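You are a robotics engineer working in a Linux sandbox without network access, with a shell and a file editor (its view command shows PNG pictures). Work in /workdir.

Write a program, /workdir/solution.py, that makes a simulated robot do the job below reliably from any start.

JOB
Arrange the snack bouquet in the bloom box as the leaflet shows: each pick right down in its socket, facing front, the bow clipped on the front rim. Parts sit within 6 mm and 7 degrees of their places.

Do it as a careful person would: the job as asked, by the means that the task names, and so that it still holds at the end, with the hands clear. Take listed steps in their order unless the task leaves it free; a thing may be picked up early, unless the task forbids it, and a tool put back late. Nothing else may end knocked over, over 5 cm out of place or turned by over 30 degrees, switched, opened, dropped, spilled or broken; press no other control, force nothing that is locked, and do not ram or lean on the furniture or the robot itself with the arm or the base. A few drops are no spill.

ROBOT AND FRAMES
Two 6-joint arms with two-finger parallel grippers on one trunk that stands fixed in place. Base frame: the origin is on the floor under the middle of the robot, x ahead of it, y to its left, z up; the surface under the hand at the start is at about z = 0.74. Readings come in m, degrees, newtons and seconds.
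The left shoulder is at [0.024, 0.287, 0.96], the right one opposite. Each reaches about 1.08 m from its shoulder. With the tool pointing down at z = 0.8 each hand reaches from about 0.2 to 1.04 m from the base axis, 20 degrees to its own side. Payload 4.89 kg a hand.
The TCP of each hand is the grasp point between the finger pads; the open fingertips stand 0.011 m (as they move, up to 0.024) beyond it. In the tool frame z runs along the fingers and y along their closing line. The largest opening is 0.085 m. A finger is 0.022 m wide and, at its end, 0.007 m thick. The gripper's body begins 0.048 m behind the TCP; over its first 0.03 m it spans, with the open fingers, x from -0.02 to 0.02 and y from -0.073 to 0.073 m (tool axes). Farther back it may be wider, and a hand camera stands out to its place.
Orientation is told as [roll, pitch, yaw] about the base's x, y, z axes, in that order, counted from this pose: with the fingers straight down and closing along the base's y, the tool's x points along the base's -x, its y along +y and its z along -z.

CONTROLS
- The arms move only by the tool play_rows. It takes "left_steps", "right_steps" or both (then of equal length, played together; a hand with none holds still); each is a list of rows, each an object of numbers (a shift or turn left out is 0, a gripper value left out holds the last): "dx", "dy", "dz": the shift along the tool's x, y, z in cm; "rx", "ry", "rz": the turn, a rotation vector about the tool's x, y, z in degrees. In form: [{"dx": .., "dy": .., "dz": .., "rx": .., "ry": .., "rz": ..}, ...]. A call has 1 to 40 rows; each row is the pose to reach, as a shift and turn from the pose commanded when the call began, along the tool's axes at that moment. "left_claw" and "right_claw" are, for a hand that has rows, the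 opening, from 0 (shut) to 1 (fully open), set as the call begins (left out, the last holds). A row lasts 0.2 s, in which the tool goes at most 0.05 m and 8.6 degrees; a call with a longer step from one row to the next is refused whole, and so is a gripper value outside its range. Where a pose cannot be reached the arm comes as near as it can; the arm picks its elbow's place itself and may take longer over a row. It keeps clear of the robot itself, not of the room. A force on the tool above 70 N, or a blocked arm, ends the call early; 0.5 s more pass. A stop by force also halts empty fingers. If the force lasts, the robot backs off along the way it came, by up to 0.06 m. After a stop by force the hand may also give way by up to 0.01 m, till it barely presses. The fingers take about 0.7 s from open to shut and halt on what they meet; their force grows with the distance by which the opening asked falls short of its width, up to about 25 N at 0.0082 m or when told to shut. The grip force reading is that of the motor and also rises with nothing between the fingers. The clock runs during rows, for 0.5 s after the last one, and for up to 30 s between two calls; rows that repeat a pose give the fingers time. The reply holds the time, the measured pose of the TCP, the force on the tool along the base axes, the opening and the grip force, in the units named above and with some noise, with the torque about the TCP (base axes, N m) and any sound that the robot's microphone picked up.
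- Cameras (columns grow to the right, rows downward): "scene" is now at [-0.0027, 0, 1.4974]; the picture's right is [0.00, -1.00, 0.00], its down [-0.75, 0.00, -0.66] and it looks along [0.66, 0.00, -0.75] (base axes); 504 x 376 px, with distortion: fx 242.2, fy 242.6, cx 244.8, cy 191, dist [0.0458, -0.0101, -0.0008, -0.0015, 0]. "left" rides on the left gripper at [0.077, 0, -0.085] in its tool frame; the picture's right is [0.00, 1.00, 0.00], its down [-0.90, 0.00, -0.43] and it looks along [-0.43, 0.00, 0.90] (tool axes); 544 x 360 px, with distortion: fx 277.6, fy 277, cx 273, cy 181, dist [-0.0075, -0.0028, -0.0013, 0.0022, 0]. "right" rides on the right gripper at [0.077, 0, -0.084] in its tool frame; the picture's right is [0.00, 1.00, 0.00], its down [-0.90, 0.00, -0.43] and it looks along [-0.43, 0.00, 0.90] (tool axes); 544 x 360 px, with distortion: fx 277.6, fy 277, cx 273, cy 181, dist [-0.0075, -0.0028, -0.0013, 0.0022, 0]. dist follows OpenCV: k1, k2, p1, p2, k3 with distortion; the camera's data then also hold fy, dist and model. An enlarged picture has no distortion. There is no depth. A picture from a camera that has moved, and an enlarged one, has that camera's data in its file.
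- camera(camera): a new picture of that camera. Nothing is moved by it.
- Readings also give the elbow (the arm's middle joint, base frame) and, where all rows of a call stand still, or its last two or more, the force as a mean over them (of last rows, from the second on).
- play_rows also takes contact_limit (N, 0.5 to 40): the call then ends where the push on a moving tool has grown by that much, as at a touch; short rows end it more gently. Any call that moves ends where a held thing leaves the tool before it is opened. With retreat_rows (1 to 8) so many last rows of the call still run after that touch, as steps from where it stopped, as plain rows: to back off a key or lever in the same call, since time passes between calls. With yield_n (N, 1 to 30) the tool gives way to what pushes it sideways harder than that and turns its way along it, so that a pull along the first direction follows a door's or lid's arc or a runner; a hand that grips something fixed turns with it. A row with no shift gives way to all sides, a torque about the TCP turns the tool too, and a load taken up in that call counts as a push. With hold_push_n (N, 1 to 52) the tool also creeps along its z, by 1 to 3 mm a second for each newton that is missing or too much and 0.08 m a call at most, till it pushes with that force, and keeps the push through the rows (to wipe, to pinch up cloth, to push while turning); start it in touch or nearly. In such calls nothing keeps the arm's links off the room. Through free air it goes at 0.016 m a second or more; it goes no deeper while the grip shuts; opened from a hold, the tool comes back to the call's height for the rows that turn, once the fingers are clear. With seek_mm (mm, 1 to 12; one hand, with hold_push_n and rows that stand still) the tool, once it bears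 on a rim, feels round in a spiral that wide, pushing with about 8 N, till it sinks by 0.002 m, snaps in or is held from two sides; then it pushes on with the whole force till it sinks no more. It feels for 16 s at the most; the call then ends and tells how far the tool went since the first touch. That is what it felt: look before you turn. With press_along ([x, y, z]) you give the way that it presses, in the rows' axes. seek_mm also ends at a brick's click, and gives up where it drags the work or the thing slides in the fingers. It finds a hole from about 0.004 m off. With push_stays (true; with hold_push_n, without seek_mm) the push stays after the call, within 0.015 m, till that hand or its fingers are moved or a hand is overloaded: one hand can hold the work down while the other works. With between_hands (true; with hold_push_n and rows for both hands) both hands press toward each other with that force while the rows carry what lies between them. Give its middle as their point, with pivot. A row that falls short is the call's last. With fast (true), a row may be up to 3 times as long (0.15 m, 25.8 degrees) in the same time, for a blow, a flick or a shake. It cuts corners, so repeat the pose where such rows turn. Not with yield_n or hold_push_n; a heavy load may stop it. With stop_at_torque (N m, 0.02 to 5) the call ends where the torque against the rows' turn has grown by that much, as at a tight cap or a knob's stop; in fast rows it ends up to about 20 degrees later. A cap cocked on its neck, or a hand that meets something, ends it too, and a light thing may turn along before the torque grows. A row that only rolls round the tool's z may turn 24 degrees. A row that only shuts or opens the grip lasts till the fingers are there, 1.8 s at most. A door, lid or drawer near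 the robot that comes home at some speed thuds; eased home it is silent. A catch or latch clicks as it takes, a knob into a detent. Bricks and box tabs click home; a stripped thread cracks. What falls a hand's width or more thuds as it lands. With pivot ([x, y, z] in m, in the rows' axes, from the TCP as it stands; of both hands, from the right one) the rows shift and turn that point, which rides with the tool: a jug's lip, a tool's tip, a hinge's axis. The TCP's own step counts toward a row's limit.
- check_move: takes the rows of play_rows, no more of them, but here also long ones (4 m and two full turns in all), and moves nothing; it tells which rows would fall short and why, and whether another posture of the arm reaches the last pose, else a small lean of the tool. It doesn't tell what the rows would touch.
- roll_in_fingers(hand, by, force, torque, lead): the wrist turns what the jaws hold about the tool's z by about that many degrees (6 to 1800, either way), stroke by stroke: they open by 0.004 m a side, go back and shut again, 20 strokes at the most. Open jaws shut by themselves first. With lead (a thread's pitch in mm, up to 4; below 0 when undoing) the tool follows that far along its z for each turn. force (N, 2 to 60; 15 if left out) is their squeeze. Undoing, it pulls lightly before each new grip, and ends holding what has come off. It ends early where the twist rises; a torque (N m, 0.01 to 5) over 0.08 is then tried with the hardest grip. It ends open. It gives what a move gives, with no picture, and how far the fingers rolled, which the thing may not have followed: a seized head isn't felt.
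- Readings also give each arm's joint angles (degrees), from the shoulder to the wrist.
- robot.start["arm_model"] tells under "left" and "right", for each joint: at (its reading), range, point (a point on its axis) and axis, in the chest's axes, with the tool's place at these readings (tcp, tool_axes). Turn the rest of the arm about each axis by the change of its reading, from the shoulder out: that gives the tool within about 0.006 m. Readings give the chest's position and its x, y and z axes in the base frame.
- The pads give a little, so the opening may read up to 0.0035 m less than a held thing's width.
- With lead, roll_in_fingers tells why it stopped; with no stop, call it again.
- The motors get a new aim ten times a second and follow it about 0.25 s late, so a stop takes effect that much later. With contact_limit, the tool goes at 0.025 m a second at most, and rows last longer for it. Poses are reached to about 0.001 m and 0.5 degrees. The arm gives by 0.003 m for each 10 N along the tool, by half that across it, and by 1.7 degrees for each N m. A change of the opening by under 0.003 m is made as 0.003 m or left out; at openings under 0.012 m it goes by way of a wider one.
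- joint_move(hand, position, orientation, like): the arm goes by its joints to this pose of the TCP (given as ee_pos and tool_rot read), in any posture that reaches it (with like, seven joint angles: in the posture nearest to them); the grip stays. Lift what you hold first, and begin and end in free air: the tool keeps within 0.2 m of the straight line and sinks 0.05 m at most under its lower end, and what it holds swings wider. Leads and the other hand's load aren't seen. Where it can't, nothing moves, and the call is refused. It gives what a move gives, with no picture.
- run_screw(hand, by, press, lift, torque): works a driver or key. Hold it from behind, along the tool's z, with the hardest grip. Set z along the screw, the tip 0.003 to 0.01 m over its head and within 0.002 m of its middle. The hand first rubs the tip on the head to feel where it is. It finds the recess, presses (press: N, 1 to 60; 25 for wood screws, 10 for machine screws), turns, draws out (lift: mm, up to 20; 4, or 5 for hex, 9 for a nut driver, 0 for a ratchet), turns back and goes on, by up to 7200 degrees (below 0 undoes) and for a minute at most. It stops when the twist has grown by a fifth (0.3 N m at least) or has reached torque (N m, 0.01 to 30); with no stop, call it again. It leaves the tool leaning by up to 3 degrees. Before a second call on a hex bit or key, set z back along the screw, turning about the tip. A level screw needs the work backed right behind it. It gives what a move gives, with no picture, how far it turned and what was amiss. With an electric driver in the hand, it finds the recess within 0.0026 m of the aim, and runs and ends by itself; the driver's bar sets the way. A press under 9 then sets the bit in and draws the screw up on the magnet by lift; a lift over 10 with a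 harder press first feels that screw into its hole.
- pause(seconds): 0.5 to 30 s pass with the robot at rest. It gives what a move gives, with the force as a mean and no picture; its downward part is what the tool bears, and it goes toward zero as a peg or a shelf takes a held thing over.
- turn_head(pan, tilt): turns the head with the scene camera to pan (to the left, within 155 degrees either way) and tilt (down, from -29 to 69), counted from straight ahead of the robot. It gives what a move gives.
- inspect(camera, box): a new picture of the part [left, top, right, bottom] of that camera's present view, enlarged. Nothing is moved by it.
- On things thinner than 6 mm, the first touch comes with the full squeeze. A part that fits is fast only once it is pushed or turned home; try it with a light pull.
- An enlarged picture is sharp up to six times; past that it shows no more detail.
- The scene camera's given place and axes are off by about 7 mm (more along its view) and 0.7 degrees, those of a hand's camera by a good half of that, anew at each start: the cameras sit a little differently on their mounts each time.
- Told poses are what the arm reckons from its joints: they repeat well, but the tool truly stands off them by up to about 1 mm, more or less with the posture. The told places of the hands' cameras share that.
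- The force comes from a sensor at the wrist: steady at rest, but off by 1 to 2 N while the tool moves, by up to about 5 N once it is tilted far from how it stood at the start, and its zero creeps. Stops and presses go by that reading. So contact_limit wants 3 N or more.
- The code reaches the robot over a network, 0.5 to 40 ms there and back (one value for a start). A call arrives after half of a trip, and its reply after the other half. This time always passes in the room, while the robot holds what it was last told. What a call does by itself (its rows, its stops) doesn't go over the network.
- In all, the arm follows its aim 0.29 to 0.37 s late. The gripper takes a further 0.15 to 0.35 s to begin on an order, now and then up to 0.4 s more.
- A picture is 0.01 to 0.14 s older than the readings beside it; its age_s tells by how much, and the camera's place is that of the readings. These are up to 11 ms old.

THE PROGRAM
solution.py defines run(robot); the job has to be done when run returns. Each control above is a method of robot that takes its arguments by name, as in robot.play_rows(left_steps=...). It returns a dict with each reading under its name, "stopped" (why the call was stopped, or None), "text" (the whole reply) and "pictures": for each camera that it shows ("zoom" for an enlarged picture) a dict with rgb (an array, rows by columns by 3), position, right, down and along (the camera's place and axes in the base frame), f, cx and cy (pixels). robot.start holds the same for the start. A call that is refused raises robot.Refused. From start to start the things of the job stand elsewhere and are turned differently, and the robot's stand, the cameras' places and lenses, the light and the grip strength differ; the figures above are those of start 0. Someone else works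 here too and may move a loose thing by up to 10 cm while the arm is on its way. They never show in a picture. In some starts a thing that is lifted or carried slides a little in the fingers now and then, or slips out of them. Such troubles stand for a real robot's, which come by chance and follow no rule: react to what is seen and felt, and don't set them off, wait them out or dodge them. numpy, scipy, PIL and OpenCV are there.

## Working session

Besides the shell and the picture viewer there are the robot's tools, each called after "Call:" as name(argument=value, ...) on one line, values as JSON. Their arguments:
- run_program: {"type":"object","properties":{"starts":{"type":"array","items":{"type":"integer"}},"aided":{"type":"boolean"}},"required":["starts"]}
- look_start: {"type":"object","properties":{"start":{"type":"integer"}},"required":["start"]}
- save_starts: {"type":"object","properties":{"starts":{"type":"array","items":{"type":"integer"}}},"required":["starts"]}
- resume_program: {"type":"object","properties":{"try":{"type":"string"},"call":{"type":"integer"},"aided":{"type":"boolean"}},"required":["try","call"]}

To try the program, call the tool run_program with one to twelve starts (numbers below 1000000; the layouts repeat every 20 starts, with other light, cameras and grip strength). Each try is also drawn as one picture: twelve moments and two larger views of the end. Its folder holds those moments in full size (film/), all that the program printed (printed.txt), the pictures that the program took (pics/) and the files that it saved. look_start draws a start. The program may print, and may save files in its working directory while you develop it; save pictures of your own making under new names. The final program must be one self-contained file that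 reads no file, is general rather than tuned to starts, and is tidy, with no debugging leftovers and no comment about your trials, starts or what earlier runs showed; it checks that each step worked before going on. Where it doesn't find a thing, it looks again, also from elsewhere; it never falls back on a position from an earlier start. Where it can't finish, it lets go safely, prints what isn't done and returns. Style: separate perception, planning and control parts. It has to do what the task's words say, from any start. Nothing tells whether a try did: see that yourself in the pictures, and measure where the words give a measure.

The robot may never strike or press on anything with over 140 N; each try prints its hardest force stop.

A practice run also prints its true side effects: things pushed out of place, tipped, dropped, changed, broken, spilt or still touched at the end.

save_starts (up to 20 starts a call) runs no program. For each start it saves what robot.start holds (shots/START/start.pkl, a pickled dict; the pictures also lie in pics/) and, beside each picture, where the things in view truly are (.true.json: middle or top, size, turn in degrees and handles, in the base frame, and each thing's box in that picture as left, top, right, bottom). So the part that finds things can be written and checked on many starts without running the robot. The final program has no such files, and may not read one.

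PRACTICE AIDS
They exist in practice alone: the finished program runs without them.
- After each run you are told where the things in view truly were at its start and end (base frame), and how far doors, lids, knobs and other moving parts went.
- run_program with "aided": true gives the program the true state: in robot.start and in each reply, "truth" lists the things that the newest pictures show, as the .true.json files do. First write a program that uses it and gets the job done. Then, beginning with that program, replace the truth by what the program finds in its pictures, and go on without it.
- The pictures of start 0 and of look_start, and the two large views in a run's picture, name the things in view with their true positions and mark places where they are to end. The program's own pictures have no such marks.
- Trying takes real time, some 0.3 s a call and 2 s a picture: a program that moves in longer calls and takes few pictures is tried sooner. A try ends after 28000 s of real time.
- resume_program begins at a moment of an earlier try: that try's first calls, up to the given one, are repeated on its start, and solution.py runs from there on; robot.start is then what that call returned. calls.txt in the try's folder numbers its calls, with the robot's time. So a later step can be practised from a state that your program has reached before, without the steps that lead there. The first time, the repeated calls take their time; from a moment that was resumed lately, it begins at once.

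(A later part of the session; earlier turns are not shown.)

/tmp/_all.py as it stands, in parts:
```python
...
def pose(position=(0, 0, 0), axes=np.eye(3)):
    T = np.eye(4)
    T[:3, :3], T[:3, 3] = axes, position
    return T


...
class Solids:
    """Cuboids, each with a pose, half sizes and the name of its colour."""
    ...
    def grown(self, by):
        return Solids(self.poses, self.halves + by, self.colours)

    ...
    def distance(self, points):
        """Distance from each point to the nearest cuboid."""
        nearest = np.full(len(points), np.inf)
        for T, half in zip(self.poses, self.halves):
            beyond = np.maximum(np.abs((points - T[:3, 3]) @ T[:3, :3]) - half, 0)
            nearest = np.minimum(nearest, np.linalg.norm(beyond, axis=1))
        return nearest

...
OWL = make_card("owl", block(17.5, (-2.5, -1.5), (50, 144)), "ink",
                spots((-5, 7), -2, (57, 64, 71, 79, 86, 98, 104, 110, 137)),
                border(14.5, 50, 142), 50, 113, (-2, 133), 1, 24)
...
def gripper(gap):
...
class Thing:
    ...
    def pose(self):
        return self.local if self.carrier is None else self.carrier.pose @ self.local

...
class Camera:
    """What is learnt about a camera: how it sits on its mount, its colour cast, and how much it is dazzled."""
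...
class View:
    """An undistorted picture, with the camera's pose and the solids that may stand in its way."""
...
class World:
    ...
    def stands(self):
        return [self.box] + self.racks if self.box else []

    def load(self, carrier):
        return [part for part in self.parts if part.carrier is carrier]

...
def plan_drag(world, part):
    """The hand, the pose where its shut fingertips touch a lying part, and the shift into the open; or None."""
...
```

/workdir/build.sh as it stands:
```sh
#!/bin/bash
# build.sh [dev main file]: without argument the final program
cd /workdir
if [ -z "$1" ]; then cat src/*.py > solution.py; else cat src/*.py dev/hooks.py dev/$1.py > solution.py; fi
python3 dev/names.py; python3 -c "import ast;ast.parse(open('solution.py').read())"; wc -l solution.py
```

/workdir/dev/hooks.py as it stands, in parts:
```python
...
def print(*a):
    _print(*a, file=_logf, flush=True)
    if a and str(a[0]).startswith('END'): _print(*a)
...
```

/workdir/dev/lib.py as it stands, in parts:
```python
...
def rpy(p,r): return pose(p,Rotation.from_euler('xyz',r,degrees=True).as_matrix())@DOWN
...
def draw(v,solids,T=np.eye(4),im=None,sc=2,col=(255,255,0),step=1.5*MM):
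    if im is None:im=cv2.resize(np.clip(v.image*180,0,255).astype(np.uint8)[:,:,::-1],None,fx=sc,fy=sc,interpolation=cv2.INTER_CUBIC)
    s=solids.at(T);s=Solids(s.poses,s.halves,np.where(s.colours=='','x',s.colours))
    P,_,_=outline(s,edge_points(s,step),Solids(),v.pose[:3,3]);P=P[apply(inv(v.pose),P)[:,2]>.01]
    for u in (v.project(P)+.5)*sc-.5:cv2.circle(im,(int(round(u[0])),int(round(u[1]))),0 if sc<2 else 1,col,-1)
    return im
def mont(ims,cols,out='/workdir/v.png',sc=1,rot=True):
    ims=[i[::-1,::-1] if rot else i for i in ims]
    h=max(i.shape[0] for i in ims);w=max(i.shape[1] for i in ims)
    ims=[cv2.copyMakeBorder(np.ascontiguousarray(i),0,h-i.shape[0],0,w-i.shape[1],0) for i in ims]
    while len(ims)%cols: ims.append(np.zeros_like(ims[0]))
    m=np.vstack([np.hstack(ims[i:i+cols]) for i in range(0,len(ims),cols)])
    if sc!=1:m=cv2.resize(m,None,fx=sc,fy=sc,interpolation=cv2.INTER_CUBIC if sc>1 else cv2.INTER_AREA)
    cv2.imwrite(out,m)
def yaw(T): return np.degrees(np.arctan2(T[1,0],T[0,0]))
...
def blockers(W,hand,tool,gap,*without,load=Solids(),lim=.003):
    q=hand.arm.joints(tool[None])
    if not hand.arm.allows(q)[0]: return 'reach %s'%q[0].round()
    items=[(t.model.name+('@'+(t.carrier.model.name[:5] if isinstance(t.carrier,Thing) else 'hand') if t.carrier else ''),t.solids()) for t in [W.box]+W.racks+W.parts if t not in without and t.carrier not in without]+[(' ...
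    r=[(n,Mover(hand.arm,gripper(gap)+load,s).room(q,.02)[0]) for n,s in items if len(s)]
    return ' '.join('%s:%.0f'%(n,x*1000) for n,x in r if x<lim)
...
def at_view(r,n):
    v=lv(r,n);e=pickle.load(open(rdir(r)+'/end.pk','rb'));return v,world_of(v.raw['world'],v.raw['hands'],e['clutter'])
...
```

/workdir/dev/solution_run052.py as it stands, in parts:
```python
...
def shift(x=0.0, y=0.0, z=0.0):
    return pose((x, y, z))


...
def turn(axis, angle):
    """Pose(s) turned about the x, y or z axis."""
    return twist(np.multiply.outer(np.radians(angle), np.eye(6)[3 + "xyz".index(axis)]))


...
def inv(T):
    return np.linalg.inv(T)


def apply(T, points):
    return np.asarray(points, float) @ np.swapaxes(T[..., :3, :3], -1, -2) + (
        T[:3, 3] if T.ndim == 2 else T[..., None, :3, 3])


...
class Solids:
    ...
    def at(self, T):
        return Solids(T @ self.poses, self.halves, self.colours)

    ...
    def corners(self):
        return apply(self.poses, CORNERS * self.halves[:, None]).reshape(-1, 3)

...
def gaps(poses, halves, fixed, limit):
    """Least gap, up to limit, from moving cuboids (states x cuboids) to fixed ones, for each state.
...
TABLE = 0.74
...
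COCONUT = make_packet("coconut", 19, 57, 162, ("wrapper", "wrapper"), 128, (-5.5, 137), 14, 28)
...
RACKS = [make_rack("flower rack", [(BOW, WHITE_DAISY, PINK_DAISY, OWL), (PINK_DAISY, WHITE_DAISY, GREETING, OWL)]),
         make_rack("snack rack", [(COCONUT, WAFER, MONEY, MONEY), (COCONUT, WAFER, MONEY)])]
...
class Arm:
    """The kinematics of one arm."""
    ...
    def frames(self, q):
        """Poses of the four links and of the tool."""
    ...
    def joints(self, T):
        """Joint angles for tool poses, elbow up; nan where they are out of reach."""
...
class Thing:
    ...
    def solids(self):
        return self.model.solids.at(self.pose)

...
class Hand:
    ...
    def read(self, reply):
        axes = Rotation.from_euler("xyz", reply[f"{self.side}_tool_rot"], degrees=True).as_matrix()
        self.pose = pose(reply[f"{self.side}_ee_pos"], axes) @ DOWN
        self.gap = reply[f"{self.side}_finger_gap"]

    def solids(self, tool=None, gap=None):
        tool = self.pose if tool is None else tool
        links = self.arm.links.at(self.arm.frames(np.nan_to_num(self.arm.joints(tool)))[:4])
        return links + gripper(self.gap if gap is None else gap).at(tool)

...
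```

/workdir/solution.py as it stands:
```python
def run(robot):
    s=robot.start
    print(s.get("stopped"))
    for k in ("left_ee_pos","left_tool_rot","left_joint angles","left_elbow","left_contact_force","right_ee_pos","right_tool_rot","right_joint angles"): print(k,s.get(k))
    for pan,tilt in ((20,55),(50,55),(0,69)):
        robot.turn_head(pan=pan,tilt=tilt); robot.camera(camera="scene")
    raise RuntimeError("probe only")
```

```bash
cd /workdir && cp dev/solution_run052.py solution.py && ls runs/053_start162/pics runs/053_start162/film | tail -30 && cat > /tmp/d.py <<'E'
exec(open('/workdir/dev/lib.py').read())
a=Arm('left');T=rpy([0.4419,-0.1264,0.925],[59.9,.2,-179.5]);q=a.joints(T);print(q)
F=a.frames(q);print(F[:,:3,3]*1000)
rack=shift(.492,.1705,TABLE)@turn('z',-86)@shift(0,.039)
L=a.links.at(F[:4])
for k,s in RACKS[1][1]:
    S=k.solids.at(rack@s)
    print(k.name,(rack@s)[:3,3]*1000,S.corners()[:,2].max().round(3),[round(1000*float(gaps(L.poses[None,i:i+1],L.halves[i:i+1],S,.1)[0])) for i in range(4)])
    if k is COCONUT:
        P=S.corners();P=P[P[:,2]>P[:,2].max()-.002]
        for i in (1,2): print(i,(apply(inv(F[i]),P)*1000).round().tolist())
E
python3 /tmp/d.py
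```

```text
runs/053_start162/film:
00_0s.png
01_30s.png
02_56s.png
03_85s.png
04_123s.png
05_159s.png
06_206s.png
07_260s.png
08_329s.png
09_436s.png
10_541s.png
11_562s.png

runs/053_start162/pics:
270_scene.json
270_scene.png
272_scene.json
272_scene.png
274_scene.json
274_scene.png
[  26.29   30.69  119.66  188.33   39.51 -134.89]
[[  60.    420.    960.  ]
 [ 254.46  323.92 1325.48]
 [ 428.34  238.01  984.82]
 [ 368.98  117.87  984.82]
 [ 441.9  -126.4   925.  ]]
coconut [437.78 214.83 756.  ] 0.918 [100, 20, 20, 48]
1 [[34.0, -7.0, 449.0], [26.0, -1.0, 454.0], [18.0, -39.0, 459.0], [10.0, -34.0, 463.0]]
2 [[-42.0, -7.0, -52.0], [-35.0, -1.0, -58.0], [-27.0, -39.0, -63.0], [-20.0, -34.0, -69.0]]
wafer [497.63 219.01 756.  ] 0.941 [100, 22, 18, 68]
money [557.48 223.2  756.  ] 0.992 [100, 82, 71, 100]
money [617.34 227.38 756.  ] 0.992 [100, 100, 100, 100]
coconut [444.47 119.06 756.  ] 0.918 [100, 68, 34, 45]
1 [[-8.0, -89.0, 473.0], [-16.0, -84.0, 478.0], [-24.0, -122.0, 483.0], [-32.0, -117.0, 487.0]]
2 [[-4.0, -89.0, -81.0], [3.0, -84.0, -87.0], [11.0, -122.0, -93.0], [18.0, -117.0, -99.0]]
wafer [504.33 123.24 756.  ] 0.941 [100, 45, 45, 68]
money [564.18 127.43 756.  ] 0.992 [100, 100, 100, 77]
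```

```bash
cd /workdir && cat >> /tmp/d.py <<'E'
ims=[]
for n in (270,272):
    p=json.load(open(f'/workdir/runs/053_start162/pics/{n}_scene.json'));rgb=cv2.imread(f'/workdir/runs/053_start162/pics/{n}_scene.png')
    K=np.array([[p['f'],0,p['cx']],[0,p.get('fy',p['f']),p['cy']],[0,0,1]]);rgb=cv2.undistort(rgb,K,np.array(p['dist']));p['rgb']=rgb[:,:,::-1].copy()
    v=View(p,Camera(),Solids());ims.append(draw(v,L[1:].grown(-NUMB),step=8*MM,col=(0,0,255)))
mont(ims,2,rot=False)
E
python3 /tmp/d.py >/dev/null
```

```text
(no output)
```

View /workdir/v.png

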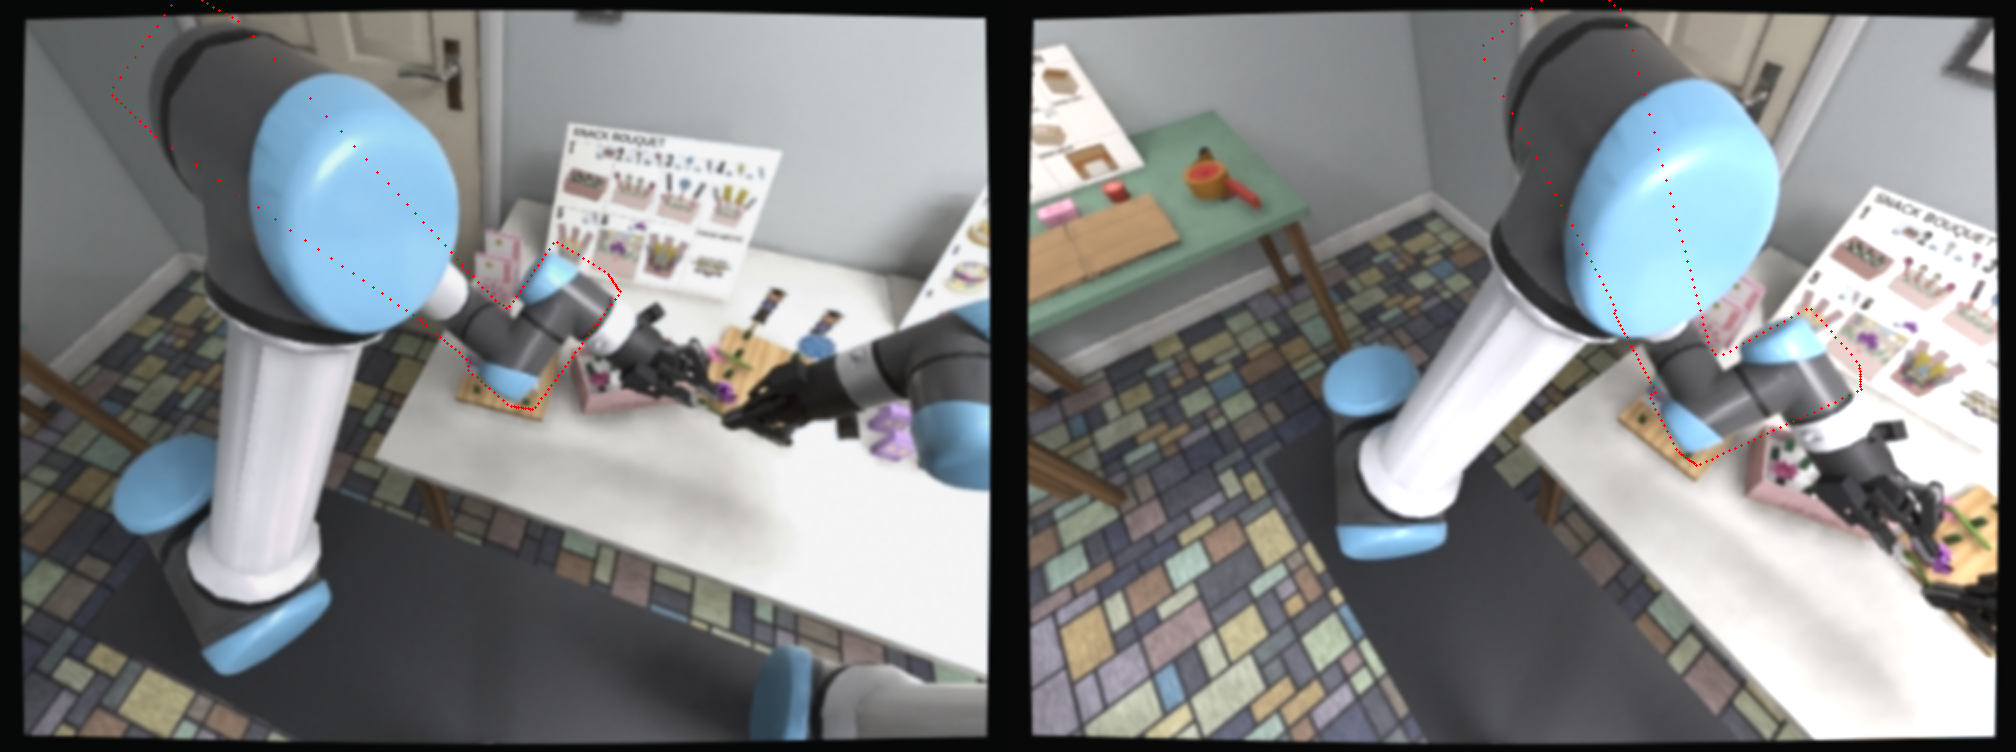

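```bash
cd /workdir && grep -o -h "arm was blocked ([^)]*)" runs/*/printed.txt runs/*/log.txt 2>/dev/null | sort | uniq -c; grep -l "arm was blocked" runs/*/printed.txt runs/*/log.txt 2>/dev/null; python3 - <<'E'
import pickle,glob
f=glob.glob('/workdir/shots/*/start.pkl')[0]
s=pickle.load(open(f,'rb'));print(s['arm_model']['left'].keys() if isinstance(s['arm_model']['left'],dict) else s['arm_model']['left'])
E
cat dev/main_try.py; cat dev/hooks.py | head -80; cat dev/mkres.py; cat dev/go_fill.py
```

```text
     15 arm was blocked (forearm on something outside)
runs/052_start162/printed.txt
runs/053_start162/printed.txt
runs/020_start5/log.txt
runs/032_start90/log.txt
dict_keys(['at', 'range', 'point', 'axis', 'slides', 'tcp', 'tool_axes'])
def run(robot):
    t0 = time.process_time()
    try: _run(Spy(robot))
    except Exception: traceback.print_exc(file=_logf); _print('CRASH')
    _dump()
    print('END', [k.name for st in LEAFLET for k, _ in JOB.empty_seats(st)], 'cpu %.0f' % (time.process_time() - t0))


# ---------------- development hooks (not part of the final program) ----------------
import pickle, time, traceback, zlib
np.set_printoptions(precision=2, suppress=True, linewidth=170)
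LOG = {'n': 0, 'truth': None, 'depth': 0, 't': 0, 'views': [], 'moves': []}
def _yaw(T): return np.degrees(np.arctan2(T[1, 0], T[0, 0]))
_logf = open('log.txt', 'w'); _print = print
def print(*a):
    _print(*a, file=_logf, flush=True)
    if a and str(a[0]).startswith('END'): _print(*a)
def _p(*a): print('%5.0f c%d' % (LOG['t'], LOG.get('calls', 0)), ' ' * LOG['depth'], *a)
class Spy:
    def __init__(s, r): s.r = r; s.start = r.start; LOG['truth'] = r.start.get('truth'); s.calls = 0
    def __getattr__(s, name):
        f = getattr(s.r, name)
        if name == 'Refused': return f
        def g(**k):
            o = f(**k); s.calls += 1; LOG['calls'] = s.calls; LOG['t'] = o.get('time', LOG['t']); LOG['last'] = o
            if o.get('truth'): LOG['truth'] = o['truth']
            if o.get('stopped') and 'as much as was' not in o['stopped']: _p('STOP', o['stopped'][:250])
            for key in o:
                if 'sound' in key or 'heard' in key: _p('SOUND', o[key])
            return o
        return g
_view_init = View.__init__
def _vi(s, picture, camera, known, slack=0.4 * MM):
    _view_init(s, picture, camera, known, slack); LOG['n'] += 1; s.id = LOG['n']
    d = {k: v for k, v in picture.items() if k != 'rgb'}; d['png'] = cv2.imencode('.png', picture['rgb'])[1].tobytes()
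    pickle.dump(dict(pic=d, cam=camera.name, mount=camera.mount, casts=list(camera.casts), known=(known.poses.astype('f4'), known.halves.astype('f4'), known.colours), slack=slack, truth=LOG['truth'], t=LOG['t'],
                     hands={h.side: (h.pose, h.gap) for h in JOB.hands}, world=_world()), open('v%03d.pk' % s.id, 'wb'))
View.__init__ = _vi
def _name(c): return None if c is None else c.side if isinstance(c, Hand) else c.model.name
def _world():
    W = JOB.world
    return dict(things=[(t.model.name, t.local, _name(t.carrier), t.home, t.pinched) for t in [W.box] + W.racks + W.parts if t], bare=W.bare, missing=[(p.model.name, p.pose[:3, 3]) for p in W.missing])
def _short(x):
    if isinstance(x, (Thing,)): return x.model.name
    if isinstance(x, Model): return x.name
    if isinstance(x, Hand): return x.side
    if isinstance(x, list) and x and isinstance(x[0], View): return 'v%d-%d' % (x[0].id, x[-1].id)
    if isinstance(x, Fit): return 'Fit(%s %.1f sh %.2f n %d%s)' % (x.pose[:3, 3] * 1000, _yaw(x.pose), x.share, x.visible, ' mount %s' % (untwist(x.mount) * 1000) if abs(untwist(x.mount)).max() > 0 else '')
    if isinstance(x, np.ndarray) and x.shape == (4, 4): return '<%s %.0f>' % ((x[:3, 3] * 1000).round(0), _yaw(x))
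    if isinstance(x, (float, np.floating)): return '%.3f' % x
    if isinstance(x, bool): return str(x)
    if isinstance(x, tuple): return '(' + ' '.join(filter(None, map(_short, x))) + ')'
    return ''
def _wrap(f, nest):
    def g(*a, **k):
        head = f.__name__ + ' ' + ' '.join(filter(None, (_short(x) for x in a if not isinstance(x, (np.ndarray, float, tuple)))))
        if nest: _p(head); LOG['depth'] += 1
        t = time.process_time()
        try: r = f(*a, **k)
        except Exception as e:
            _p('EXC in', f.__name__, type(e).__name__, str(e)[:150])
            if not isinstance(e, Trouble) and not hasattr(e, 'seen'): e.seen = 1; traceback.print_exc(file=_logf)
            raise
        finally: LOG['depth'] -= nest
        if not nest: _p(head, '->', _short(r), '[%.0fs]' % (time.process_time() - t) if time.process_time() - t > 3 else '')
        return r
    g.__name__ = f.__name__
    return g
for _n in 'fit find_stand find_on_post find_on_rim find_bow find_loose find_standing find_held plan_rescue plan_drag plan_press presence'.split(): globals()[_n] = _wrap(globals()[_n], 0)
for _n in [n for n, f in vars(Job).items() if callable(f) and n not in ('__init__', 'move', 'rest', 'open_to', 'arms', 'nearest_hand', 'look_round', 'overview', 'locate', 'map_clutter', 'watch', 'grasp', 'search_for', 'spot', 'count', 'held', 'empty_seats', 'fetch', 'arrange', 'survey', 'attempt', 'hover', 'let_go', 'work_on', 'withdraw', 'push_in', 'clip_on', 'persist', 'complete', 'go_after', 'regain', 'make_way_for', 'find_way', 'take_stock', 'lift')]: setattr(Job, _n, _wrap(getattr(Job, _n), 1))
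_job_init = Job.__init__
def _ji(s, robot):
    global JOB
    JOB = s; _job_init(s, robot)
Job.__init__ = _ji
_route = Mover.route
def _r(s, a, b, slope, *more):
    t = time.process_time(); r = _route(s, a, b, slope, *more); t = time.process_time() - t
    if r is None or t > 2 or len(r) > 4: _p('route', None if r is None else len(r), slope, '%.1fs' % t, s.room(np.nan_to_num(s.arm.joints(np.array([a, b]))), .03) * 1000)
    return r
Mover.route = _r
def _dump():
    c = JOB.world.clutter; pickle.dump(dict(world=_world(), clutter=(c.poses, c.halves), mounts={h.side: h.eye.mount for h in JOB.hands}), open('end.pk', 'wb'))
_feel = Hand.feel
def _f(s, tool, step, force=TOUCH):
    r = _feel(s, tool, step, force)
"""mkres.py RUN VIEW main : builds solution.py with the world of that view embedded; main has go(job)"""
import sys,pickle,base64,glob,subprocess
run,view,main=sys.argv[1:4]
d=sorted(glob.glob(f'/workdir/runs/{run}*'))[0]
v=pickle.load(open(f'{d}/v{int(view):03d}.pk','rb'));e=pickle.load(open(d+'/end.pk','rb'))
blob=base64.b64encode(pickle.dumps(dict(world=v['world'],clutter=e['clutter'],mounts=e['mounts']))).decode()
open('/workdir/dev/_res.py','w').write(f'''
import base64
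_S = pickle.loads(base64.b64decode("{blob}"))
KINDS = {{k.name: k for k in (PINK_DAISY, WHITE_DAISY, OWL, GREETING, COCONUT, WAFER, MONEY, BOW, BOX, RACKS[0][0], RACKS[1][0])}}
def run(robot):
    spy = Spy(robot); spy.start = dict(robot.pause(seconds=0.5)); spy.start['pictures'] = {{}}
    for n in ('scene', 'left', 'right'): spy.start['pictures'][n] = list(robot.camera(camera=n)['pictures'].values())[0]
    job = Job(spy); W = job.world; by = {{h.side: h for h in W.hands}}; by[None] = None
    for n, T, c, *fl in _S['world']['things']:
        fl = fl or (c == 'bloom box', False)
        if fl[0]: T = min((s for st in LEAFLET for k, s in st), key=lambda s: apart(s, T)[0])
        t = Thing(KINDS[n], T, by[c]); t.home, t.pinched = fl
        if n == 'bloom box': W.box = by[n] = t
        elif 'rack' in n: W.racks.append(t); by[n] = t
        else: W.parts.append(t)
    W.bare = _S['world']['bare']; W.missing = [Thing(KINDS[n], pose(p)) for n, p in _S['world']['missing']]
    W.clutter = Solids(*_S['clutter'], [''] * len(_S['clutter'][1]))
    for h in W.hands: h.eye.mount = _S['mounts'][h.side]; h.held_gap = h.gap
    try: go(job)
    except Exception: traceback.print_exc(file=_logf)
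    _dump(); print('END')
'''+open(f'/workdir/dev/{main}.py').read())
subprocess.run(['/workdir/build.sh','_res'])
def go(job):
    step = next(s for s in LEAFLET if job.empty_seats(s)); kind = job.world.load(None)[0].model
    kind, seat = [e for e in job.empty_seats(step) if e[0] is kind][0]
    for k in range(3):
        if job.attempt(job.fill, kind, seat, k) is None: break
```

```bash
cd /workdir && sed -n 214,500p src/40_planning.py
```

```text
def way_out(kind, place):
    """The direction in which a part is taken up from a place."""
    return UP if kind is BOW else place[:3, 2]


def backed_off(tools, up, distance):
    """Tool poses drawn back from a part: as nearly along up as the pads can slide."""
    closing = tools[..., :3, 1]
    away = tools.copy()
    away[..., :3, 3] += distance * unit(up - (closing @ up)[..., None] * closing)
    return away


def sights(target, headings, tilts, distances):
    """Tool poses whose camera has the target in the part of its picture that the fingers leave free."""
    aim = np.radians(17)
    aims = CAMERA[:3, 3] + np.outer(distances, (-np.sin(aim), 0, np.cos(aim)))
    turns = turn("z", headings)[:, None] @ turn("y", np.degrees(aim) - np.array(tilts)) @ DOWN
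    return (pose(target) @ turns[:, :, None] @ placed(-aims)).reshape(-1, 4, 4)


def outlooks(mover, points, screen, tilts, distances):
    """Tool poses from which the camera sees the points past the screen, the camera's places, and what each costs."""
    tools = sights(points.mean(0), np.arange(0, 360, 15), tilts, distances)
    cost = mover.strain(tools[:, None], 0.02, 0.04) / 2
    eyes = (tools @ CAMERA)[:, :3, 3]
    for k in np.flatnonzero(np.isfinite(cost)):
        hidden = screen.hide(eyes[k], points).mean()
        cost[k] += 6 * hidden if hidden < 0.8 else np.inf
    fine = np.isfinite(cost)
    return tools[fine], eyes[fine], cost[fine]


def viewpoints(mover, points, screen, count, tilts, distances):
    """Tool poses for seeing the points from different sides, as near the first tilt as can be."""
    tools, eyes, cost = outlooks(mover, points, screen, tilts, distances)
    cost += np.abs(np.degrees(np.arccos(unit(eyes - points.mean(0))[:, 2])) - tilts[0]) / 25
    bearings, chosen = unit((eyes - points.mean(0))[:, :2]), []
    while len(chosen) < count and np.isfinite(cost).any():
        k = cost.argmin()
        chosen.append(tools[k])
        alike = bearings @ bearings[k]
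        cost += np.where(alike > 0.9, np.inf, 1.5 * alike)
    return sorted(chosen, key=lambda T: mover.arm.joints(T)[5])


def above(world, hand, tool, stand):
    """The tool pose raised until the hand and its load are over a stand and its load, and the camera sees the stand.

    The bow goes on in front of the picks, and need not be lifted over them.
    """
    body, load = gripper(hand.gap) + world.cargo(hand), world.cargo(stand).at(stand.pose)
    under = stand.solids() if any(part.model is BOW for part in world.load(hand)) else stand.solids() + load
    rise = max(under.corners()[:, 2].max() + 0.02 - body.at(tool).corners()[:, 2].min(), 0)
    steps = spots(np.arange(-120, 121, 40), np.arange(-120, 121, 40), np.linspace(0, rise / MM, 6))
    tools, points = placed(steps, tool[None]), apply(stand.pose, stand.model.pattern[0][2])
    cost = (world.carrier(hand).strain(tools[:, None], 0.005) + 20 * (rise - steps[:, 2])
            + 8 * np.linalg.norm(steps[:, :2], axis=1)
            + 20 * world.stray(hand, np.nan_to_num(hand.arm.joints(tools))))
    best = np.inf, tool
    for k in np.argsort(cost):
        if cost[k] < best[0]:
            camera = tools[k] @ CAMERA
            local = apply(inv(camera), points)
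            seen = ((np.abs(local[:, :2]) < local[:, 2:] * (0.9, 0.6)).all(1)
                    & ~(body.at(tools[k]) + load).hide(camera[:3, 3], points))
            best = min(best, (cost[k] + 8 * ramp(seen.mean(), 0.4, 0), tools[k]), key=lambda option: option[0])
    return best[1]


def top_grips(kind):
    """Tool poses in a part's frame that take it from above, and how little each is liked."""
    if kind is BOW:  # across its loops, with the fingers in front of the box's wall; a skew grip won't push it on
        options = [(turn("y", roll) @ turn("x", lean) @ shift(y=-0.011) @ turn("z", 90),
                    ((lean - 25) / 30) ** 2 + abs(roll) / 4 + 9 * (abs(roll) > MOST_SKEW))
                   for lean in range(0, 57, 7) for roll in range(-18, 19, 6)]
    else:
        options = [(turn("y", lean) @ shift(z=-0.0125), (lean / 36) ** 2) for lean in range(-42, 43, 7)]
    grips = [pose(kind.hold) @ T @ turn("z", side) @ DOWN @ shift(z=-fingertip(kind.thickness))
             for T, _ in options for side in (0, 180)]
    return np.array(grips), np.repeat([cost for _, cost in options], 2)


def strain_at(world, hand, part, place, grips):
    """The strain of taking the part up from a place, or of setting it there, with each grip."""
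    mover = world.mover(hand, part.model.opening, part, load=jaws(part.model.opening))
    tools = np.stack([backed_off(place @ grips, way_out(part.model, place), d) for d in np.linspace(0, LIFT, 5)], 1)
    return mover.strain(tools, -0.003, 0.012)


def box_grips(world, hand, part, seat):
    """The grips from above, and the cost of setting the part in its seat with each."""
    grips, dislike = top_grips(part.model)
    return grips, dislike + strain_at(world, hand, part, world.box.pose @ seat, grips)


def plan_fetch(world, part, seat):
    """The cost, the hand and the grip from above that take a part from where it is to its seat in the box."""
    grips, _ = top_grips(part.model)
    setting = np.array([box_grips(world, hand, part, seat)[1] for hand in world.hands])
    costs = (np.minimum(setting, setting.min() + DETOUR) + part.misses * RANDOM.random(len(grips))
             + [strain_at(world, hand, part, part.pose, grips) + 2 * np.linalg.norm((hand.arm.base - part.pose)[:2, 3])
                for hand in world.hands])
    side, k = np.unravel_index(costs.argmin(), costs.shape)
    return costs.min(), world.hands[side], grips[k]


def gauge_views(world, hand, kind, tool, place):
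    """The cost of two poses from which the other hand sees a part that the hand holds at a place, and the poses.

    They look across its foot, about at right angles to each other: aslant at a pick, along the slot of the bow.
    """
    helper, holder, points = world.other(hand), hand.solids(tool), apply(place, kind.foot)
    mover = world.mover(helper, helper.gap, other=holder + kind.solids.at(place))
    stands = world.things(*world.hands)
    tools, eyes, cost = outlooks(mover, points, holder + stands + kind.solids.only("").at(place),
                                 (45, 60), (0.23, 0.27))
    if not len(tools):
        return np.inf, []
    rays, q = unit(apply(inv(place), eyes) - kind.foot.mean(0)), helper.arm.joints(tools)
    bearings = unit(rays[:, :2])
    cost += [stands.hide(eye, 2.5 * points - 1.5 * eye).mean() for eye in eyes]
    cost += 6 * ramp(np.abs(rays[:, 2]), 0.6, 0.95) + 0.2 * travel(q, helper.arm.joints(helper.home))
    first, both = ((30 * bearings[:, 1] ** 2, cost) if kind is BOW
                   else (0, cost + 4 * ramp(np.abs(rays[:, 1]), 0.5, 0.15)))
    pairs = (first + both)[:, None] + both + 8 * (bearings @ bearings.T) ** 4 + 0.5 * travel(q[:, None], q)
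    return pairs.min(), tools[list(np.unravel_index(pairs.argmin(), pairs.shape))]


def plan_station(world, hand, part, goal):
    """A tool pose over bare table, on the way to the goal, where the other hand can look at the held part."""
    points = np.concatenate([world.bare + UP * height for height in (0.06, 0.1, 0.17)])
    places = placed(points, turn("z", np.arange(0, 360, 30)))
    tools = places @ inv(part.local)
    detour = sum(travel(hand.arm.joints(tools), hand.arm.joints(T)) for T in (hand.pose, goal))
    rank = np.repeat(np.tile(np.arange(len(world.bare)), 3), 12)
    cost = (world.carrier(hand).strain(tools[:, None], 0.025, 0.05) + np.nan_to_num(detour)
            + 0.05 * rank + 8 * places[:, 2, 3])
    totals = {k: cost[k] + gauge_views(world, hand, part.model, tools[k], places[k])[0]
              for k in np.argsort(cost)[:120:4] if np.isfinite(cost[k])}
    if not np.isfinite(min(totals.values(), default=np.inf)):
        raise NoWay(f"no room to look at the {part.model.name} in the hand")
    return tools[min(totals, key=totals.get)]


def plan_laying(world, hand, part):
    """The tool pose that puts a held part on bare table, as low as the hand can get it."""
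    body = (gripper(hand.gap + 0.016) + world.cargo(hand)).corners()
    turns = turn("z", np.arange(0, 360, 30))[:, None] @ turn("x", np.arange(-90, 91, 15)) @ pose(-part.model.hold)
    tools = placed(world.bare[:6], turns.reshape(-1, 4, 4)) @ inv(part.local)
    tools[:, 2, 3] += TABLE - apply(tools, body)[..., 2].min(1)
    heights = apply(tools @ part.local, part.model.head)[..., 2].mean(1) - TABLE
    cost = 40 * heights + 0.1 * np.repeat(np.arange(6), len(tools) // 6)
    for rise, least in ((LIFT, 0.025), (0.012, 0.011)):
        cost += world.carrier(hand).strain((pose(UP * rise) @ tools)[:, None], least, 1.6 * least)
    if np.isinf(cost.min()):
        raise NoWay(f"no room to lay the {part.model.name} down")
    return tools[cost.argmin()]


def straddles_rim(place):
    """Whether the bow, at a place in the box's frame, has only to be pressed down."""
    distance, angle = apart(place @ shift(z=-0.008), RIM)
    across, along = np.abs(place - RIM)[(1, 0), 3]
    return distance < 0.012 and angle < 13 and across < 0.0055 and along < 0.005


def plan_press(world, bow, seat):
    """The hand, and its pose in the box's frame, whose shut fingertips bear on the top of the bow once that is home."""
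    box, options = world.box, list(itertools.product(range(14, 64, 7), (0, -12, 12), (0, 90, 180, 270)))
    presses = np.array([seat @ shift(0, -0.005, 0.0007) @ turn("y", roll) @ turn("x", lean)
                        @ shift(y=0.011 if spin % 180 else 0.007) @ turn("z", spin) @ DOWN @ shift(z=-fingertip(0))
                        for lean, roll, spin in options])
    series = box.pose @ placed(np.outer((0, 0.5, 1), BEFORE_PRESS * UP)) @ presses[:, None]
    picks = join(part.solids() for part in world.load(box) if part is not bow)
    costs = np.array([world.mover(hand, 0, box).strain(series, 0.002)
                      + Mover(hand.arm, gripper(0), picks).strain(series, -0.011, 0.008)
                      + world.mover(hand, 0).strain(box.pose @ pose(BEFORE_PRESS) @ presses[:, None], 0.001, 0.01)
                      + 0.5 * np.nan_to_num(travel(hand.arm.joints(series[:, 0]), hand.arm.joints(hand.pose)))
                      + [abs(roll) / 12 for _, roll, _ in options] for hand in world.hands])
    if np.isinf(costs.min()):
        raise NoWay("no room to press the bow down")
    side, k = np.unravel_index(costs.argmin(), costs.shape)
    return world.hands[side], presses[k]


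def plan_pinch(world, hand, part):
    """Ways to pinch a loose part by its stick, head or clip: (cost, grip, width, opening), the best first."""
    kind, along = part.model, part.pose[:3, 2]
    across = unit(np.cross(UP, along))
    level = pose(part.pose[:3, 3], np.column_stack([along, across, np.cross(along, across)]))
    others = world.things(*world.hands, part) + world.clutter + TRUNK + world.other(hand).solids(world.other(hand).home)
    others, head = others[others.colours != "wood"], part.solids().only("").grown(-0.002)
    ground = (TABLETOP + join(rack.solids().only("wood") for rack in world.racks)).at(shift(z=-0.0045))  # is felt for
    if kind is BOW:
        holds = [(0.018, 0.0, (-0.008, -0.012), (0.004, 0.002), others + head, 0.0)]
    else:
        holds = [(0.008, 0.0, np.arange(0.008, kind.bare - 0.0105, 0.006), np.arange(0.002, 0.0105, 0.002),
                  others + head, 1.0)]
    if kind in (COCONUT, WAFER) and abs(part.pose[2, 0]) < 0.5:
        holds.append((2 * kind.solids.halves[-1, 0], -0.007, kind.bare + np.array([0.02, 0.034]),
                      (0.007, 0.004, 0.002), others, 0.0))
    if kind is not BOW and abs(part.pose[2, 0]) > 0.6:  # on edge, its head can be taken by the faces
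        holds.append((kind.thickness, kind.hold[1], np.linspace(kind.bare + 0.015, kind.hold[2], 3),
                      np.array([0.016, 0.01]) - kind.head[:, 0].max(), others, 2.0))
    ways = []
    for (width, y, heights, depths, fixed, base), spare in itertools.product(holds, (0.014, 0.007)):
        z, depth, lean, tilt, side = np.array(list(itertools.product(
            heights, depths, range(-75, 76, 15), (0, -12, 12, -24, 24), (0, 180)))).T
        tools = (pose(part.pose[:3, 1] * y) @ level @ twist(np.outer(z, np.eye(6)[0]) - np.outer(depth, np.eye(6)[2]))
                 @ turn("x", tilt) @ turn("y", lean) @ turn("z", side) @ DOWN @ shift(z=-fingertip(width)))
        cost = (base + np.abs(lean) / 30 + np.abs(tilt) / 8 + 250 * (max(depths) - depth) + 10 * np.abs(z - 0.03)
                + 0.008 / spare)
        cost += part.misses * RANDOM.random(len(cost)) + 3 * (z < 0.01) + 2 * (np.abs(lean) > 45)
        for gap in (width, width + spare):
            cost[np.isinf(Mover(hand.arm, gripper(gap), ground).strain(
                tools[:, None], 0.0003 + 0.003 * (tilt != 0)))] = np.inf
        tools, cost = tools[np.isfinite(cost)], cost[np.isfinite(cost)]
        series = tools[:, None] @ placed(np.outer((0, -0.01, -0.025, -LIFT), UP))
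        cost += Mover(hand.arm, gripper(width + spare) + jaws(width), fixed).strain(series, 0.0005, 0.008)
        ways += [(c, inv(part.pose) @ tool, width, width + spare) for c, tool in zip(cost, tools) if np.isfinite(c)]
    return sorted(ways, key=lambda way: way[0])


def plan_taking(world, giver, kind, tool, place, grips, costs, room=0.005):
    """The cost and the grip with which the other hand takes a part that the giver holds at a place."""
    taking = world.mover(world.other(giver), kind.opening, other=giver.solids(tool, 0.03))
    tools = np.stack([backed_off(place @ grips, place[:3, 2], d) for d in (0, LIFT / 2, LIFT)], 1)
    total = costs + taking.strain(tools, room, 0.02)
    return total.min(), grips[total.argmin()]


def plan_meeting(world, giver, kind, pinch, grips, costs):
    """Where the giver offers a pinched part to the other hand: the cost and the pick's pose."""
    taker, best = world.other(giver), (np.inf, None)
    turns = (turn("z", np.arange(0, 360, 30))[:, None] @ turn("x", np.array([-60, -45, -30, 30, 45, 60]))
             @ pose(-kind.hold))
    places = placed(np.concatenate([world.bare[:4] + UP * height for height in (0.17, 0.25)]), turns.reshape(-1, 4, 4))
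    giving = world.mover(giver, 0.01, load=kind.solids.at(inv(pinch)))
    offer = giving.strain((places @ pinch)[:, None], 0.025, 0.05) + 5 * (places[:, 2, 3] - TABLE)
    lean = 2 * (1 - places[:, 2, 2]) - 1.5 * places[:, 1, 2] * taker.arm.sign
    for k in np.argsort(offer + lean)[:16]:
        if np.isfinite(offer[k]):
            cost = offer[k] + plan_taking(world, giver, kind, places[k] @ pinch, places[k], grips, costs)[0]
            if cost < best[0] and kind is not BOW:
                cost += gauge_views(world, giver, kind, places[k] @ pinch, places[k])[0] / 2
            if cost < best[0]:
                best = cost, places[k]
    return best


def plan_rescue(world, part, seat):
    """The hand that pinches a lying part for the other one, its grip, the width and the opening; or None."""
    plans = []
    for giver in world.hands:
        grips, costs = box_grips(world, world.other(giver), part, seat)
        for cost, pinch, *gaps_used in plan_pinch(world, giver, part)[:6]:
            meeting = plan_meeting(world, giver, part.model, pinch, grips, costs)[0]
            plans.append((cost + min(meeting, DETOUR), giver, pinch, *gaps_used))
            if np.isfinite(meeting):
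                break
    return min(plans, key=lambda plan: plan[0])[1:] if plans else None


def plan_drag(world, part):
    """The hand, the pose where its shut fingertips touch a lying part, and the shift into the open; or None."""
    others, body = world.things(*world.hands, part) + world.clutter, part.solids().at(shift(z=0.005))
    head, foot = apply(part.pose, part.model.head).mean(0), apply(part.pose, part.model.foot)
    top = head + UP * (0.05 - 0.05 * min(part.solids().grown(0.002).hits(head + 0.05 * UP, head[None]).min(), 1))
    leans = np.array([turn("y", a) @ turn("x", b) for a, b in ((0, 0), (25, 0), (-25, 0), (0, 25), (0, -25))])
    tools = (pose(top) @ turn("z", np.arange(0, 360, 30))[:, None] @ leans @ DOWN
             @ shift(z=-fingertip(0))).reshape(-1, 4, 4)
    steps, plans = [], []
    for step in apply(turn("z", np.arange(0, 360, 15)), spots((20, 45, 80), 0, 0)).reshape(-1, 3):
        room = gaps(placed(np.outer(np.linspace(0, 1, 10), step))[:, None] @ body.poses, body.halves, others, 0.01)
        if room.min() > min(room[0], 0) - 0.002:
            openness = sum(min(others.distance(foot + step + UP * height).min() / height, 1) for height in (0.02, 0.07))
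            steps.append((6 * np.linalg.norm(head + step - world.bare[0]) - openness
                          + 0.2 * part.misses * RANDOM.random(), step))
    for (cost, step), hand in itertools.product(sorted(steps, key=lambda each: each[0])[:12], world.hands):
        way = placed(np.vstack([UP * 0.03, UP * 0.004 + np.outer(np.linspace(0, 1, 6), step)]))
        strain = world.mover(hand, 0, part).strain(way @ tools[:, None], 0.002, 0.01)
        plans.append((4 * cost + strain.min(), hand, tools[strain.argmin()], step))
    plans = [plan for plan in plans if np.isfinite(plan[0])]
    return min(plans, key=lambda plan: plan[0])[1:] if plans else None
```

```bash
cd /workdir && for r in 020_start5 032_start90; do echo == $r; grep -n -B7 "STOP.*arm was blocked" runs/$r/log.txt | cut -c1-150 | head -36; done; sed -n 80,140p dev/hooks.py
```

```text
== 020_start5
333- 1679 c643   find_lying v189-191 coconut -> (<[416. 201. 780.] -167> 0.604) [5s]
334- 1679 c643  fill coconut
335- 1679 c643   pick_up coconut
336- 1679 c643    study coconut
337- 1697 c649     find_lying v192-194 coconut -> (<[417. 200. 782.] -167> 0.707) [5s]
338- 1697 c649     fit v192-194 -> Fit([416.2  200.44 782.15] -165.9 sh 0.98 n 129) 
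339- 1697 c649    plan_rescue coconut -> (right <[  0. -25.  77.] 0> 0.038 0.052) 
340: 1726 c657    STOP stopped in row 25 (right hand): the arm was blocked (forearm on something outside); the commanded pose is now the measured one
== 032_start90
227- 1020 c414     find_loose v99-101 owl -> (<[723. 321. 757.] -40> 0.658) 
228- 1020 c414     fit v99-101 -> Fit([724.22 320.22 758.39] -40.4 sh 0.96 n 267) 
229- 1020 c414    plan_rescue owl ->  
230- 1020 c414    plan_drag owl -> (left <[676. 246. 783.] -30>) 
231- 1020 c414    drag owl left
232- 1026 c415     closed left 0.0 18.8 [-0.8, 0.3, 0.4]
233- 1040 c418     touch, left [ 0.72  1.04 19.74] F [-0.8, -0.2, 0.4] gap 0.0
234: 1044 c419     STOP stopped in row 16 (left hand): the arm was blocked (forearm on something outside); the commanded pose is now the measured one
--
655- 2795 c1036    EXC in set_in NoWay no free way for the left hand
656- 2795 c1036   EXC in fill NoWay no free way for the left hand
657-Trouble: no free way for the left hand.
658- 2827 c1037  closed left 1.0 25.0 [0.7, 1.6, 1.0]
659- 2827 c1037  lay_down left money
660- 2827 c1037   route 5 0.15 0.3s [29.79 30.  ]
661- 2847 c1042   lose money
662: 2853 c1044   STOP stopped in row 12 (left hand): the arm was blocked (forearm on something outside); the commanded pose is now the measured one
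    r = _feel(s, tool, step, force)
    if r: _p('touch, left', untwist(inv(s.pose) @ tool)[:3] * 1000, 'F', LOG['last'][s.side + '_contact_force'], 'gap', s.gap)
    return r
Hand.feel = _f
_fingers = Hand.fingers
def _fi(s, gap):
    _fingers(s, gap)
    if gap == 0: _p('closed', s.side, s.gap * 1000, LOG['last'][s.side + '_finger_force'], LOG['last'][s.side + '_contact_force'])
Hand.fingers = _fi
_gauge = Job.gauge
def _g(s, hand, part):
    before = part.local; _gauge(s, hand, part); d = untwist(inv(before) @ part.local)
    _p('gauge moved', d[:3] * 1000, np.degrees(d[3:]), 'gap', hand.gap * 1000)
Job.gauge = _g
_force = Hand.force
def _fo(s):
    r = _force(s); _p('force', r); return r
Hand.force = _fo
_survey = Job.survey
def _s(s): _survey(s); _dump()
Job.survey = _s
_run = run
```

```bash
cd /workdir && sed -n 232,246p runs/032_start90/log.txt | cut -c1-170; cat > /tmp/e.py <<'E'
exec(open('/workdir/dev/lib.py').read())
v,W=at_view('032_start90',101)
part=[p for p in W.parts if p.carrier is None and p.model is OWL][0]
hand,tool,step=plan_drag(W,part);print(hand.side,tool[:3,3]*1000,yaw(tool),tool[:3,2],step)
for T in (tool,pose(step)@tool):
    F=hand.arm.frames(hand.arm.joints(T));L=hand.arm.links.at(F[:4]);print((F[:,:3,3]*1000).round().tolist())
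    for t in W.stands()+W.parts:
        r=[round(1000*float(gaps(L.poses[None,i:i+1],L.halves[i:i+1],t.solids(),.1)[0])) for i in range(4)]
        if min(r)<60:print(t.model.name,r,t.solids().distance(F[2:4,:3,3])*1000)
    print('clutter',[round(1000*float(gaps(L.poses[None,i:i+1],L.halves[i:i+1],W.clutter,.1)[0])) for i in range(4)], blockers(W,hand,T,0,lim=.02))
E
python3 /tmp/e.py; cat >> /tmp/d.py <<'E'
G=gripper(.03).at(T)
for k,s in RACKS[1][1]:
    S=k.solids.at(rack@s);print('G',k.name,[round(1000*float(gaps(G.poses[None,i:i+1],G.halves[i:i+1],S,.1)[0])) for i in range(12,len(G))])
    if k is COCONUT:
        P=S.corners();P=P[P[:,2]>P[:,2].max()-.002];print((apply(inv(T),P)*1000).round().tolist())
E
python3 /tmp/d.py | tail -9
```

```text
 1026 c415     closed left 0.0 18.8 [-0.8, 0.3, 0.4]
 1040 c418     touch, left [ 0.72  1.04 19.74] F [-0.8, -0.2, 0.4] gap 0.0
 1044 c419     STOP stopped in row 16 (left hand): the arm was blocked (forearm on something outside); the commanded pose is now the measured one
 1044 c419     EXC in drag Bump stopped in row 16 (left hand): the arm was blocked (forearm on something outside); the commanded pose is now the measured one
 1044 c419    EXC in pick_up Bump stopped in row 16 (left hand): the arm was blocked (forearm on something outside); the commanded pose is now the measured one
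 1044 c419   EXC in fill Bump stopped in row 16 (left hand): the arm was blocked (forearm on something outside); the commanded pose is now the measured one
Trouble: stopped in row 16 (left hand): the arm was blocked (forearm on something outside); the commanded pose is now the measured one.
 1044 c419  find_again bloom box
 1044 c419   park left
 1044 c419    route None 0.15 1.0s [13.86 30.  ]
 1044 c419    route 4 0.1 3.5s [13.86 30.  ]
 1059 c422   park right
 1060 c424   find_stand v102-102 bloom box -> (<[538. 106. 740.] 42> 0.484) 
 1079 c431   find_stand v103-105 bloom box -> (<[542. 106. 740.] 43> 0.383) 
 1079 c431   fit v103-105 -> Fit([541.12 105.58 740.  ] 42.2 sh 0.91 n 1362) 
left [677.04 245.4  785.2 ] -29.999999999999996 [-0.37  0.21 -0.91] [ 0.02 -0.08  0.  ]
[[60.0, 420.0, 960.0], [364.0, 381.0, 1255.0], [692.0, 339.0, 1044.0], [675.0, 206.0, 1044.0], [677.0, 245.0, 785.0]]
money [100, 22, 19, 98] [ 69.9  151.71]
money [100, 5, 5, 98] [ 53.7  148.99]
money [100, 22, 16, 16] [74.76 76.04]
clutter [100, 100, 100, 80] snack rack:4 money@snack:19 money@snack:5 money@snack:13 owl:-0 table:18
[[60.0, 420.0, 960.0], [386.0, 346.0, 1222.0], [727.0, 268.0, 1045.0], [697.0, 137.0, 1045.0], [698.0, 168.0, 785.0]]
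money [100, 46, 50, 100] [124.54 221.04]
money [100, 46, 27, 100] [ 93.99 211.95]
money [100, 39, 34, 74] [100.83 136.71]
clutter [100, 100, 100, 80] table:18
G coconut [100, 100, 100, 100, 100]
[[-15.0, -186.0, -307.0], [-4.0, -187.0, -308.0], [-12.0, -167.0, -275.0], [-2.0, -168.0, -275.0]]
G wafer [100, 96, 100, 100, 100]
G money [100, 83, 100, 100, 100]
G money [100, 100, 100, 100, 100]
G coconut [100, 72, 100, 100, 100]
[[-9.0, -138.0, -225.0], [2.0, -139.0, -225.0], [-7.0, -119.0, -192.0], [4.0, -120.0, -192.0]]
G wafer [100, 48, 96, 100, 93]
G money [100, 83, 100, 100, 97]
```

```bash
cd /workdir && grep -n "    def distance" -A10 src/10_geometry.py; cat dev/ed.py; ls -d runs/*start{19,39,59,79,99} 2>/dev/null; ls runs/*start{19,79,99}/end.pk; cat dev/t_feas.py; cat dev/t_routes.py
```

```text
112:    def distance(self, points):
113-        """Distance from each point to the nearest cuboid."""
114-        nearest = np.full(len(points), np.inf)
115-        for T, half in zip(self.poses, self.halves):
116-            beyond = np.maximum(np.abs((points - T[:3, 3]) @ T[:3, :3]) - half, 0)
117-            nearest = np.minimum(nearest, np.linalg.norm(beyond, axis=1))
118-        return nearest
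119-
120-    def hits(self, origin, ends):
121-        """Where each ray first enters each cuboid, as a share of the way to its end (inf if it misses)."""
122-        axes = self.poses[:, :3, :3]
G,M,P,L,C=['/workdir/src/%s.py'%n for n in('10_geometry','20_models','30_perception','40_planning','50_control')]
H='/workdir/dev/hooks.py'
def sub(f,a,b):
    s=open(f).read();assert s.count(a)==1,(f,s.count(a),a);open(f,'w').write(s.replace(a,b))
def swap(f,start,end,new):
    s=open(f).read();a=s.index(start);b=s.index(end,a+1) if end else len(s);open(f,'w').write(s[:a]+new+s[b:])
runs/008_start19
runs/025_start19
runs/029_start79
runs/031_start79
runs/031_start99
runs/025_start19/end.pk
runs/029_start79/end.pk
runs/031_start79/end.pk
runs/031_start99/end.pk
"""feasibility of all fetches in leaflet order on recorded layouts"""
exec(open('/workdir/dev/lib.py').read())
def fresh(r):
    e=pickle.load(open(r+'/end.pk','rb'));d=pickle.load(open(sorted(glob.glob(r+'/v*.pk'))[25],'rb'));W=world_of(d['world'],None,e['clutter'])
    W.parts=[Thing(k,p,R) for R,(_,pl) in zip(W.racks,RACKS) for k,p in pl];return W
def layouts():
    o={}
    for r in sorted(glob.glob('/workdir/runs/0*')):
        if glob.glob(r+'/end.pk') and len(glob.glob(r+'/v*.pk'))>26 and int(r[14:17]) not in (12,13,14,17,18,21,22,23): o[int(r.split('start')[1])%20]=r
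    return dict(sorted(o.items()))
if __name__=='__main__':
  for s,r in layouts().items():
    try: W=fresh(r)
    except Exception as e: print(s,r,e);continue
    out=[];t=time.time()
    for step in LEAFLET:
        for kind,seat in (ordered(W,step) if 'ordered' in globals() else step):
            c,h,g,p=min(((*plan_fetch(W,p,seat),p) for p in W.waiting(kind)),key=lambda x:x[0]);out.append('%s%3.1f'%(h.side[0],c) if np.isfinite(c) else 'XXXX')
            p.carrier,p.local,p.home=W.box,seat,True
    print('%2d'%s,' '.join(out),round(time.time()-t,1))
import sys
t=open('/workdir/dev/lib.py').read().replace('/workdir/src/','/workdir/%s/'%sys.argv[1]).replace('/tmp/_all.py','/tmp/_all%d.py'%len(sys.argv[1]));exec(t)
if len(sys.argv)>3: SN[:]=map(float,sys.argv[3:])
P=pickle.load(open('/workdir/dev/routes.pk','rb'));P=sorted(P,key=lambda p:-p['k'])[:int(sys.argv[2])]
R=[]
for p in P:
    W=world_of(p['world'],p['hands'],p['clutter']);h=W.hands[p['i']];t=time.process_time();ln=np.nan
    for e,eff in enumerate([(0.15, 120), (0.1, 300), (0.05, 400), (0.0, 400),None]):
        if eff is None: break
        r=plan_route(W,h,p['goal'],[eff])
        if r is not None: ln=travel(r[1:],r[:-1]).sum();break
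    R.append((e,time.process_time()-t,ln))
R=np.array(R);print(sys.argv[1:],''.join(str(int(e)) for e in R[:,0]),np.bincount(R[:,0].astype(int),minlength=5),'t %.0f'%R[:,1].sum(),'len %.2f'%np.nanmean(R[:,2]))
print([p['name'] for p,r in zip(P,R) if r[0]>=3])
```

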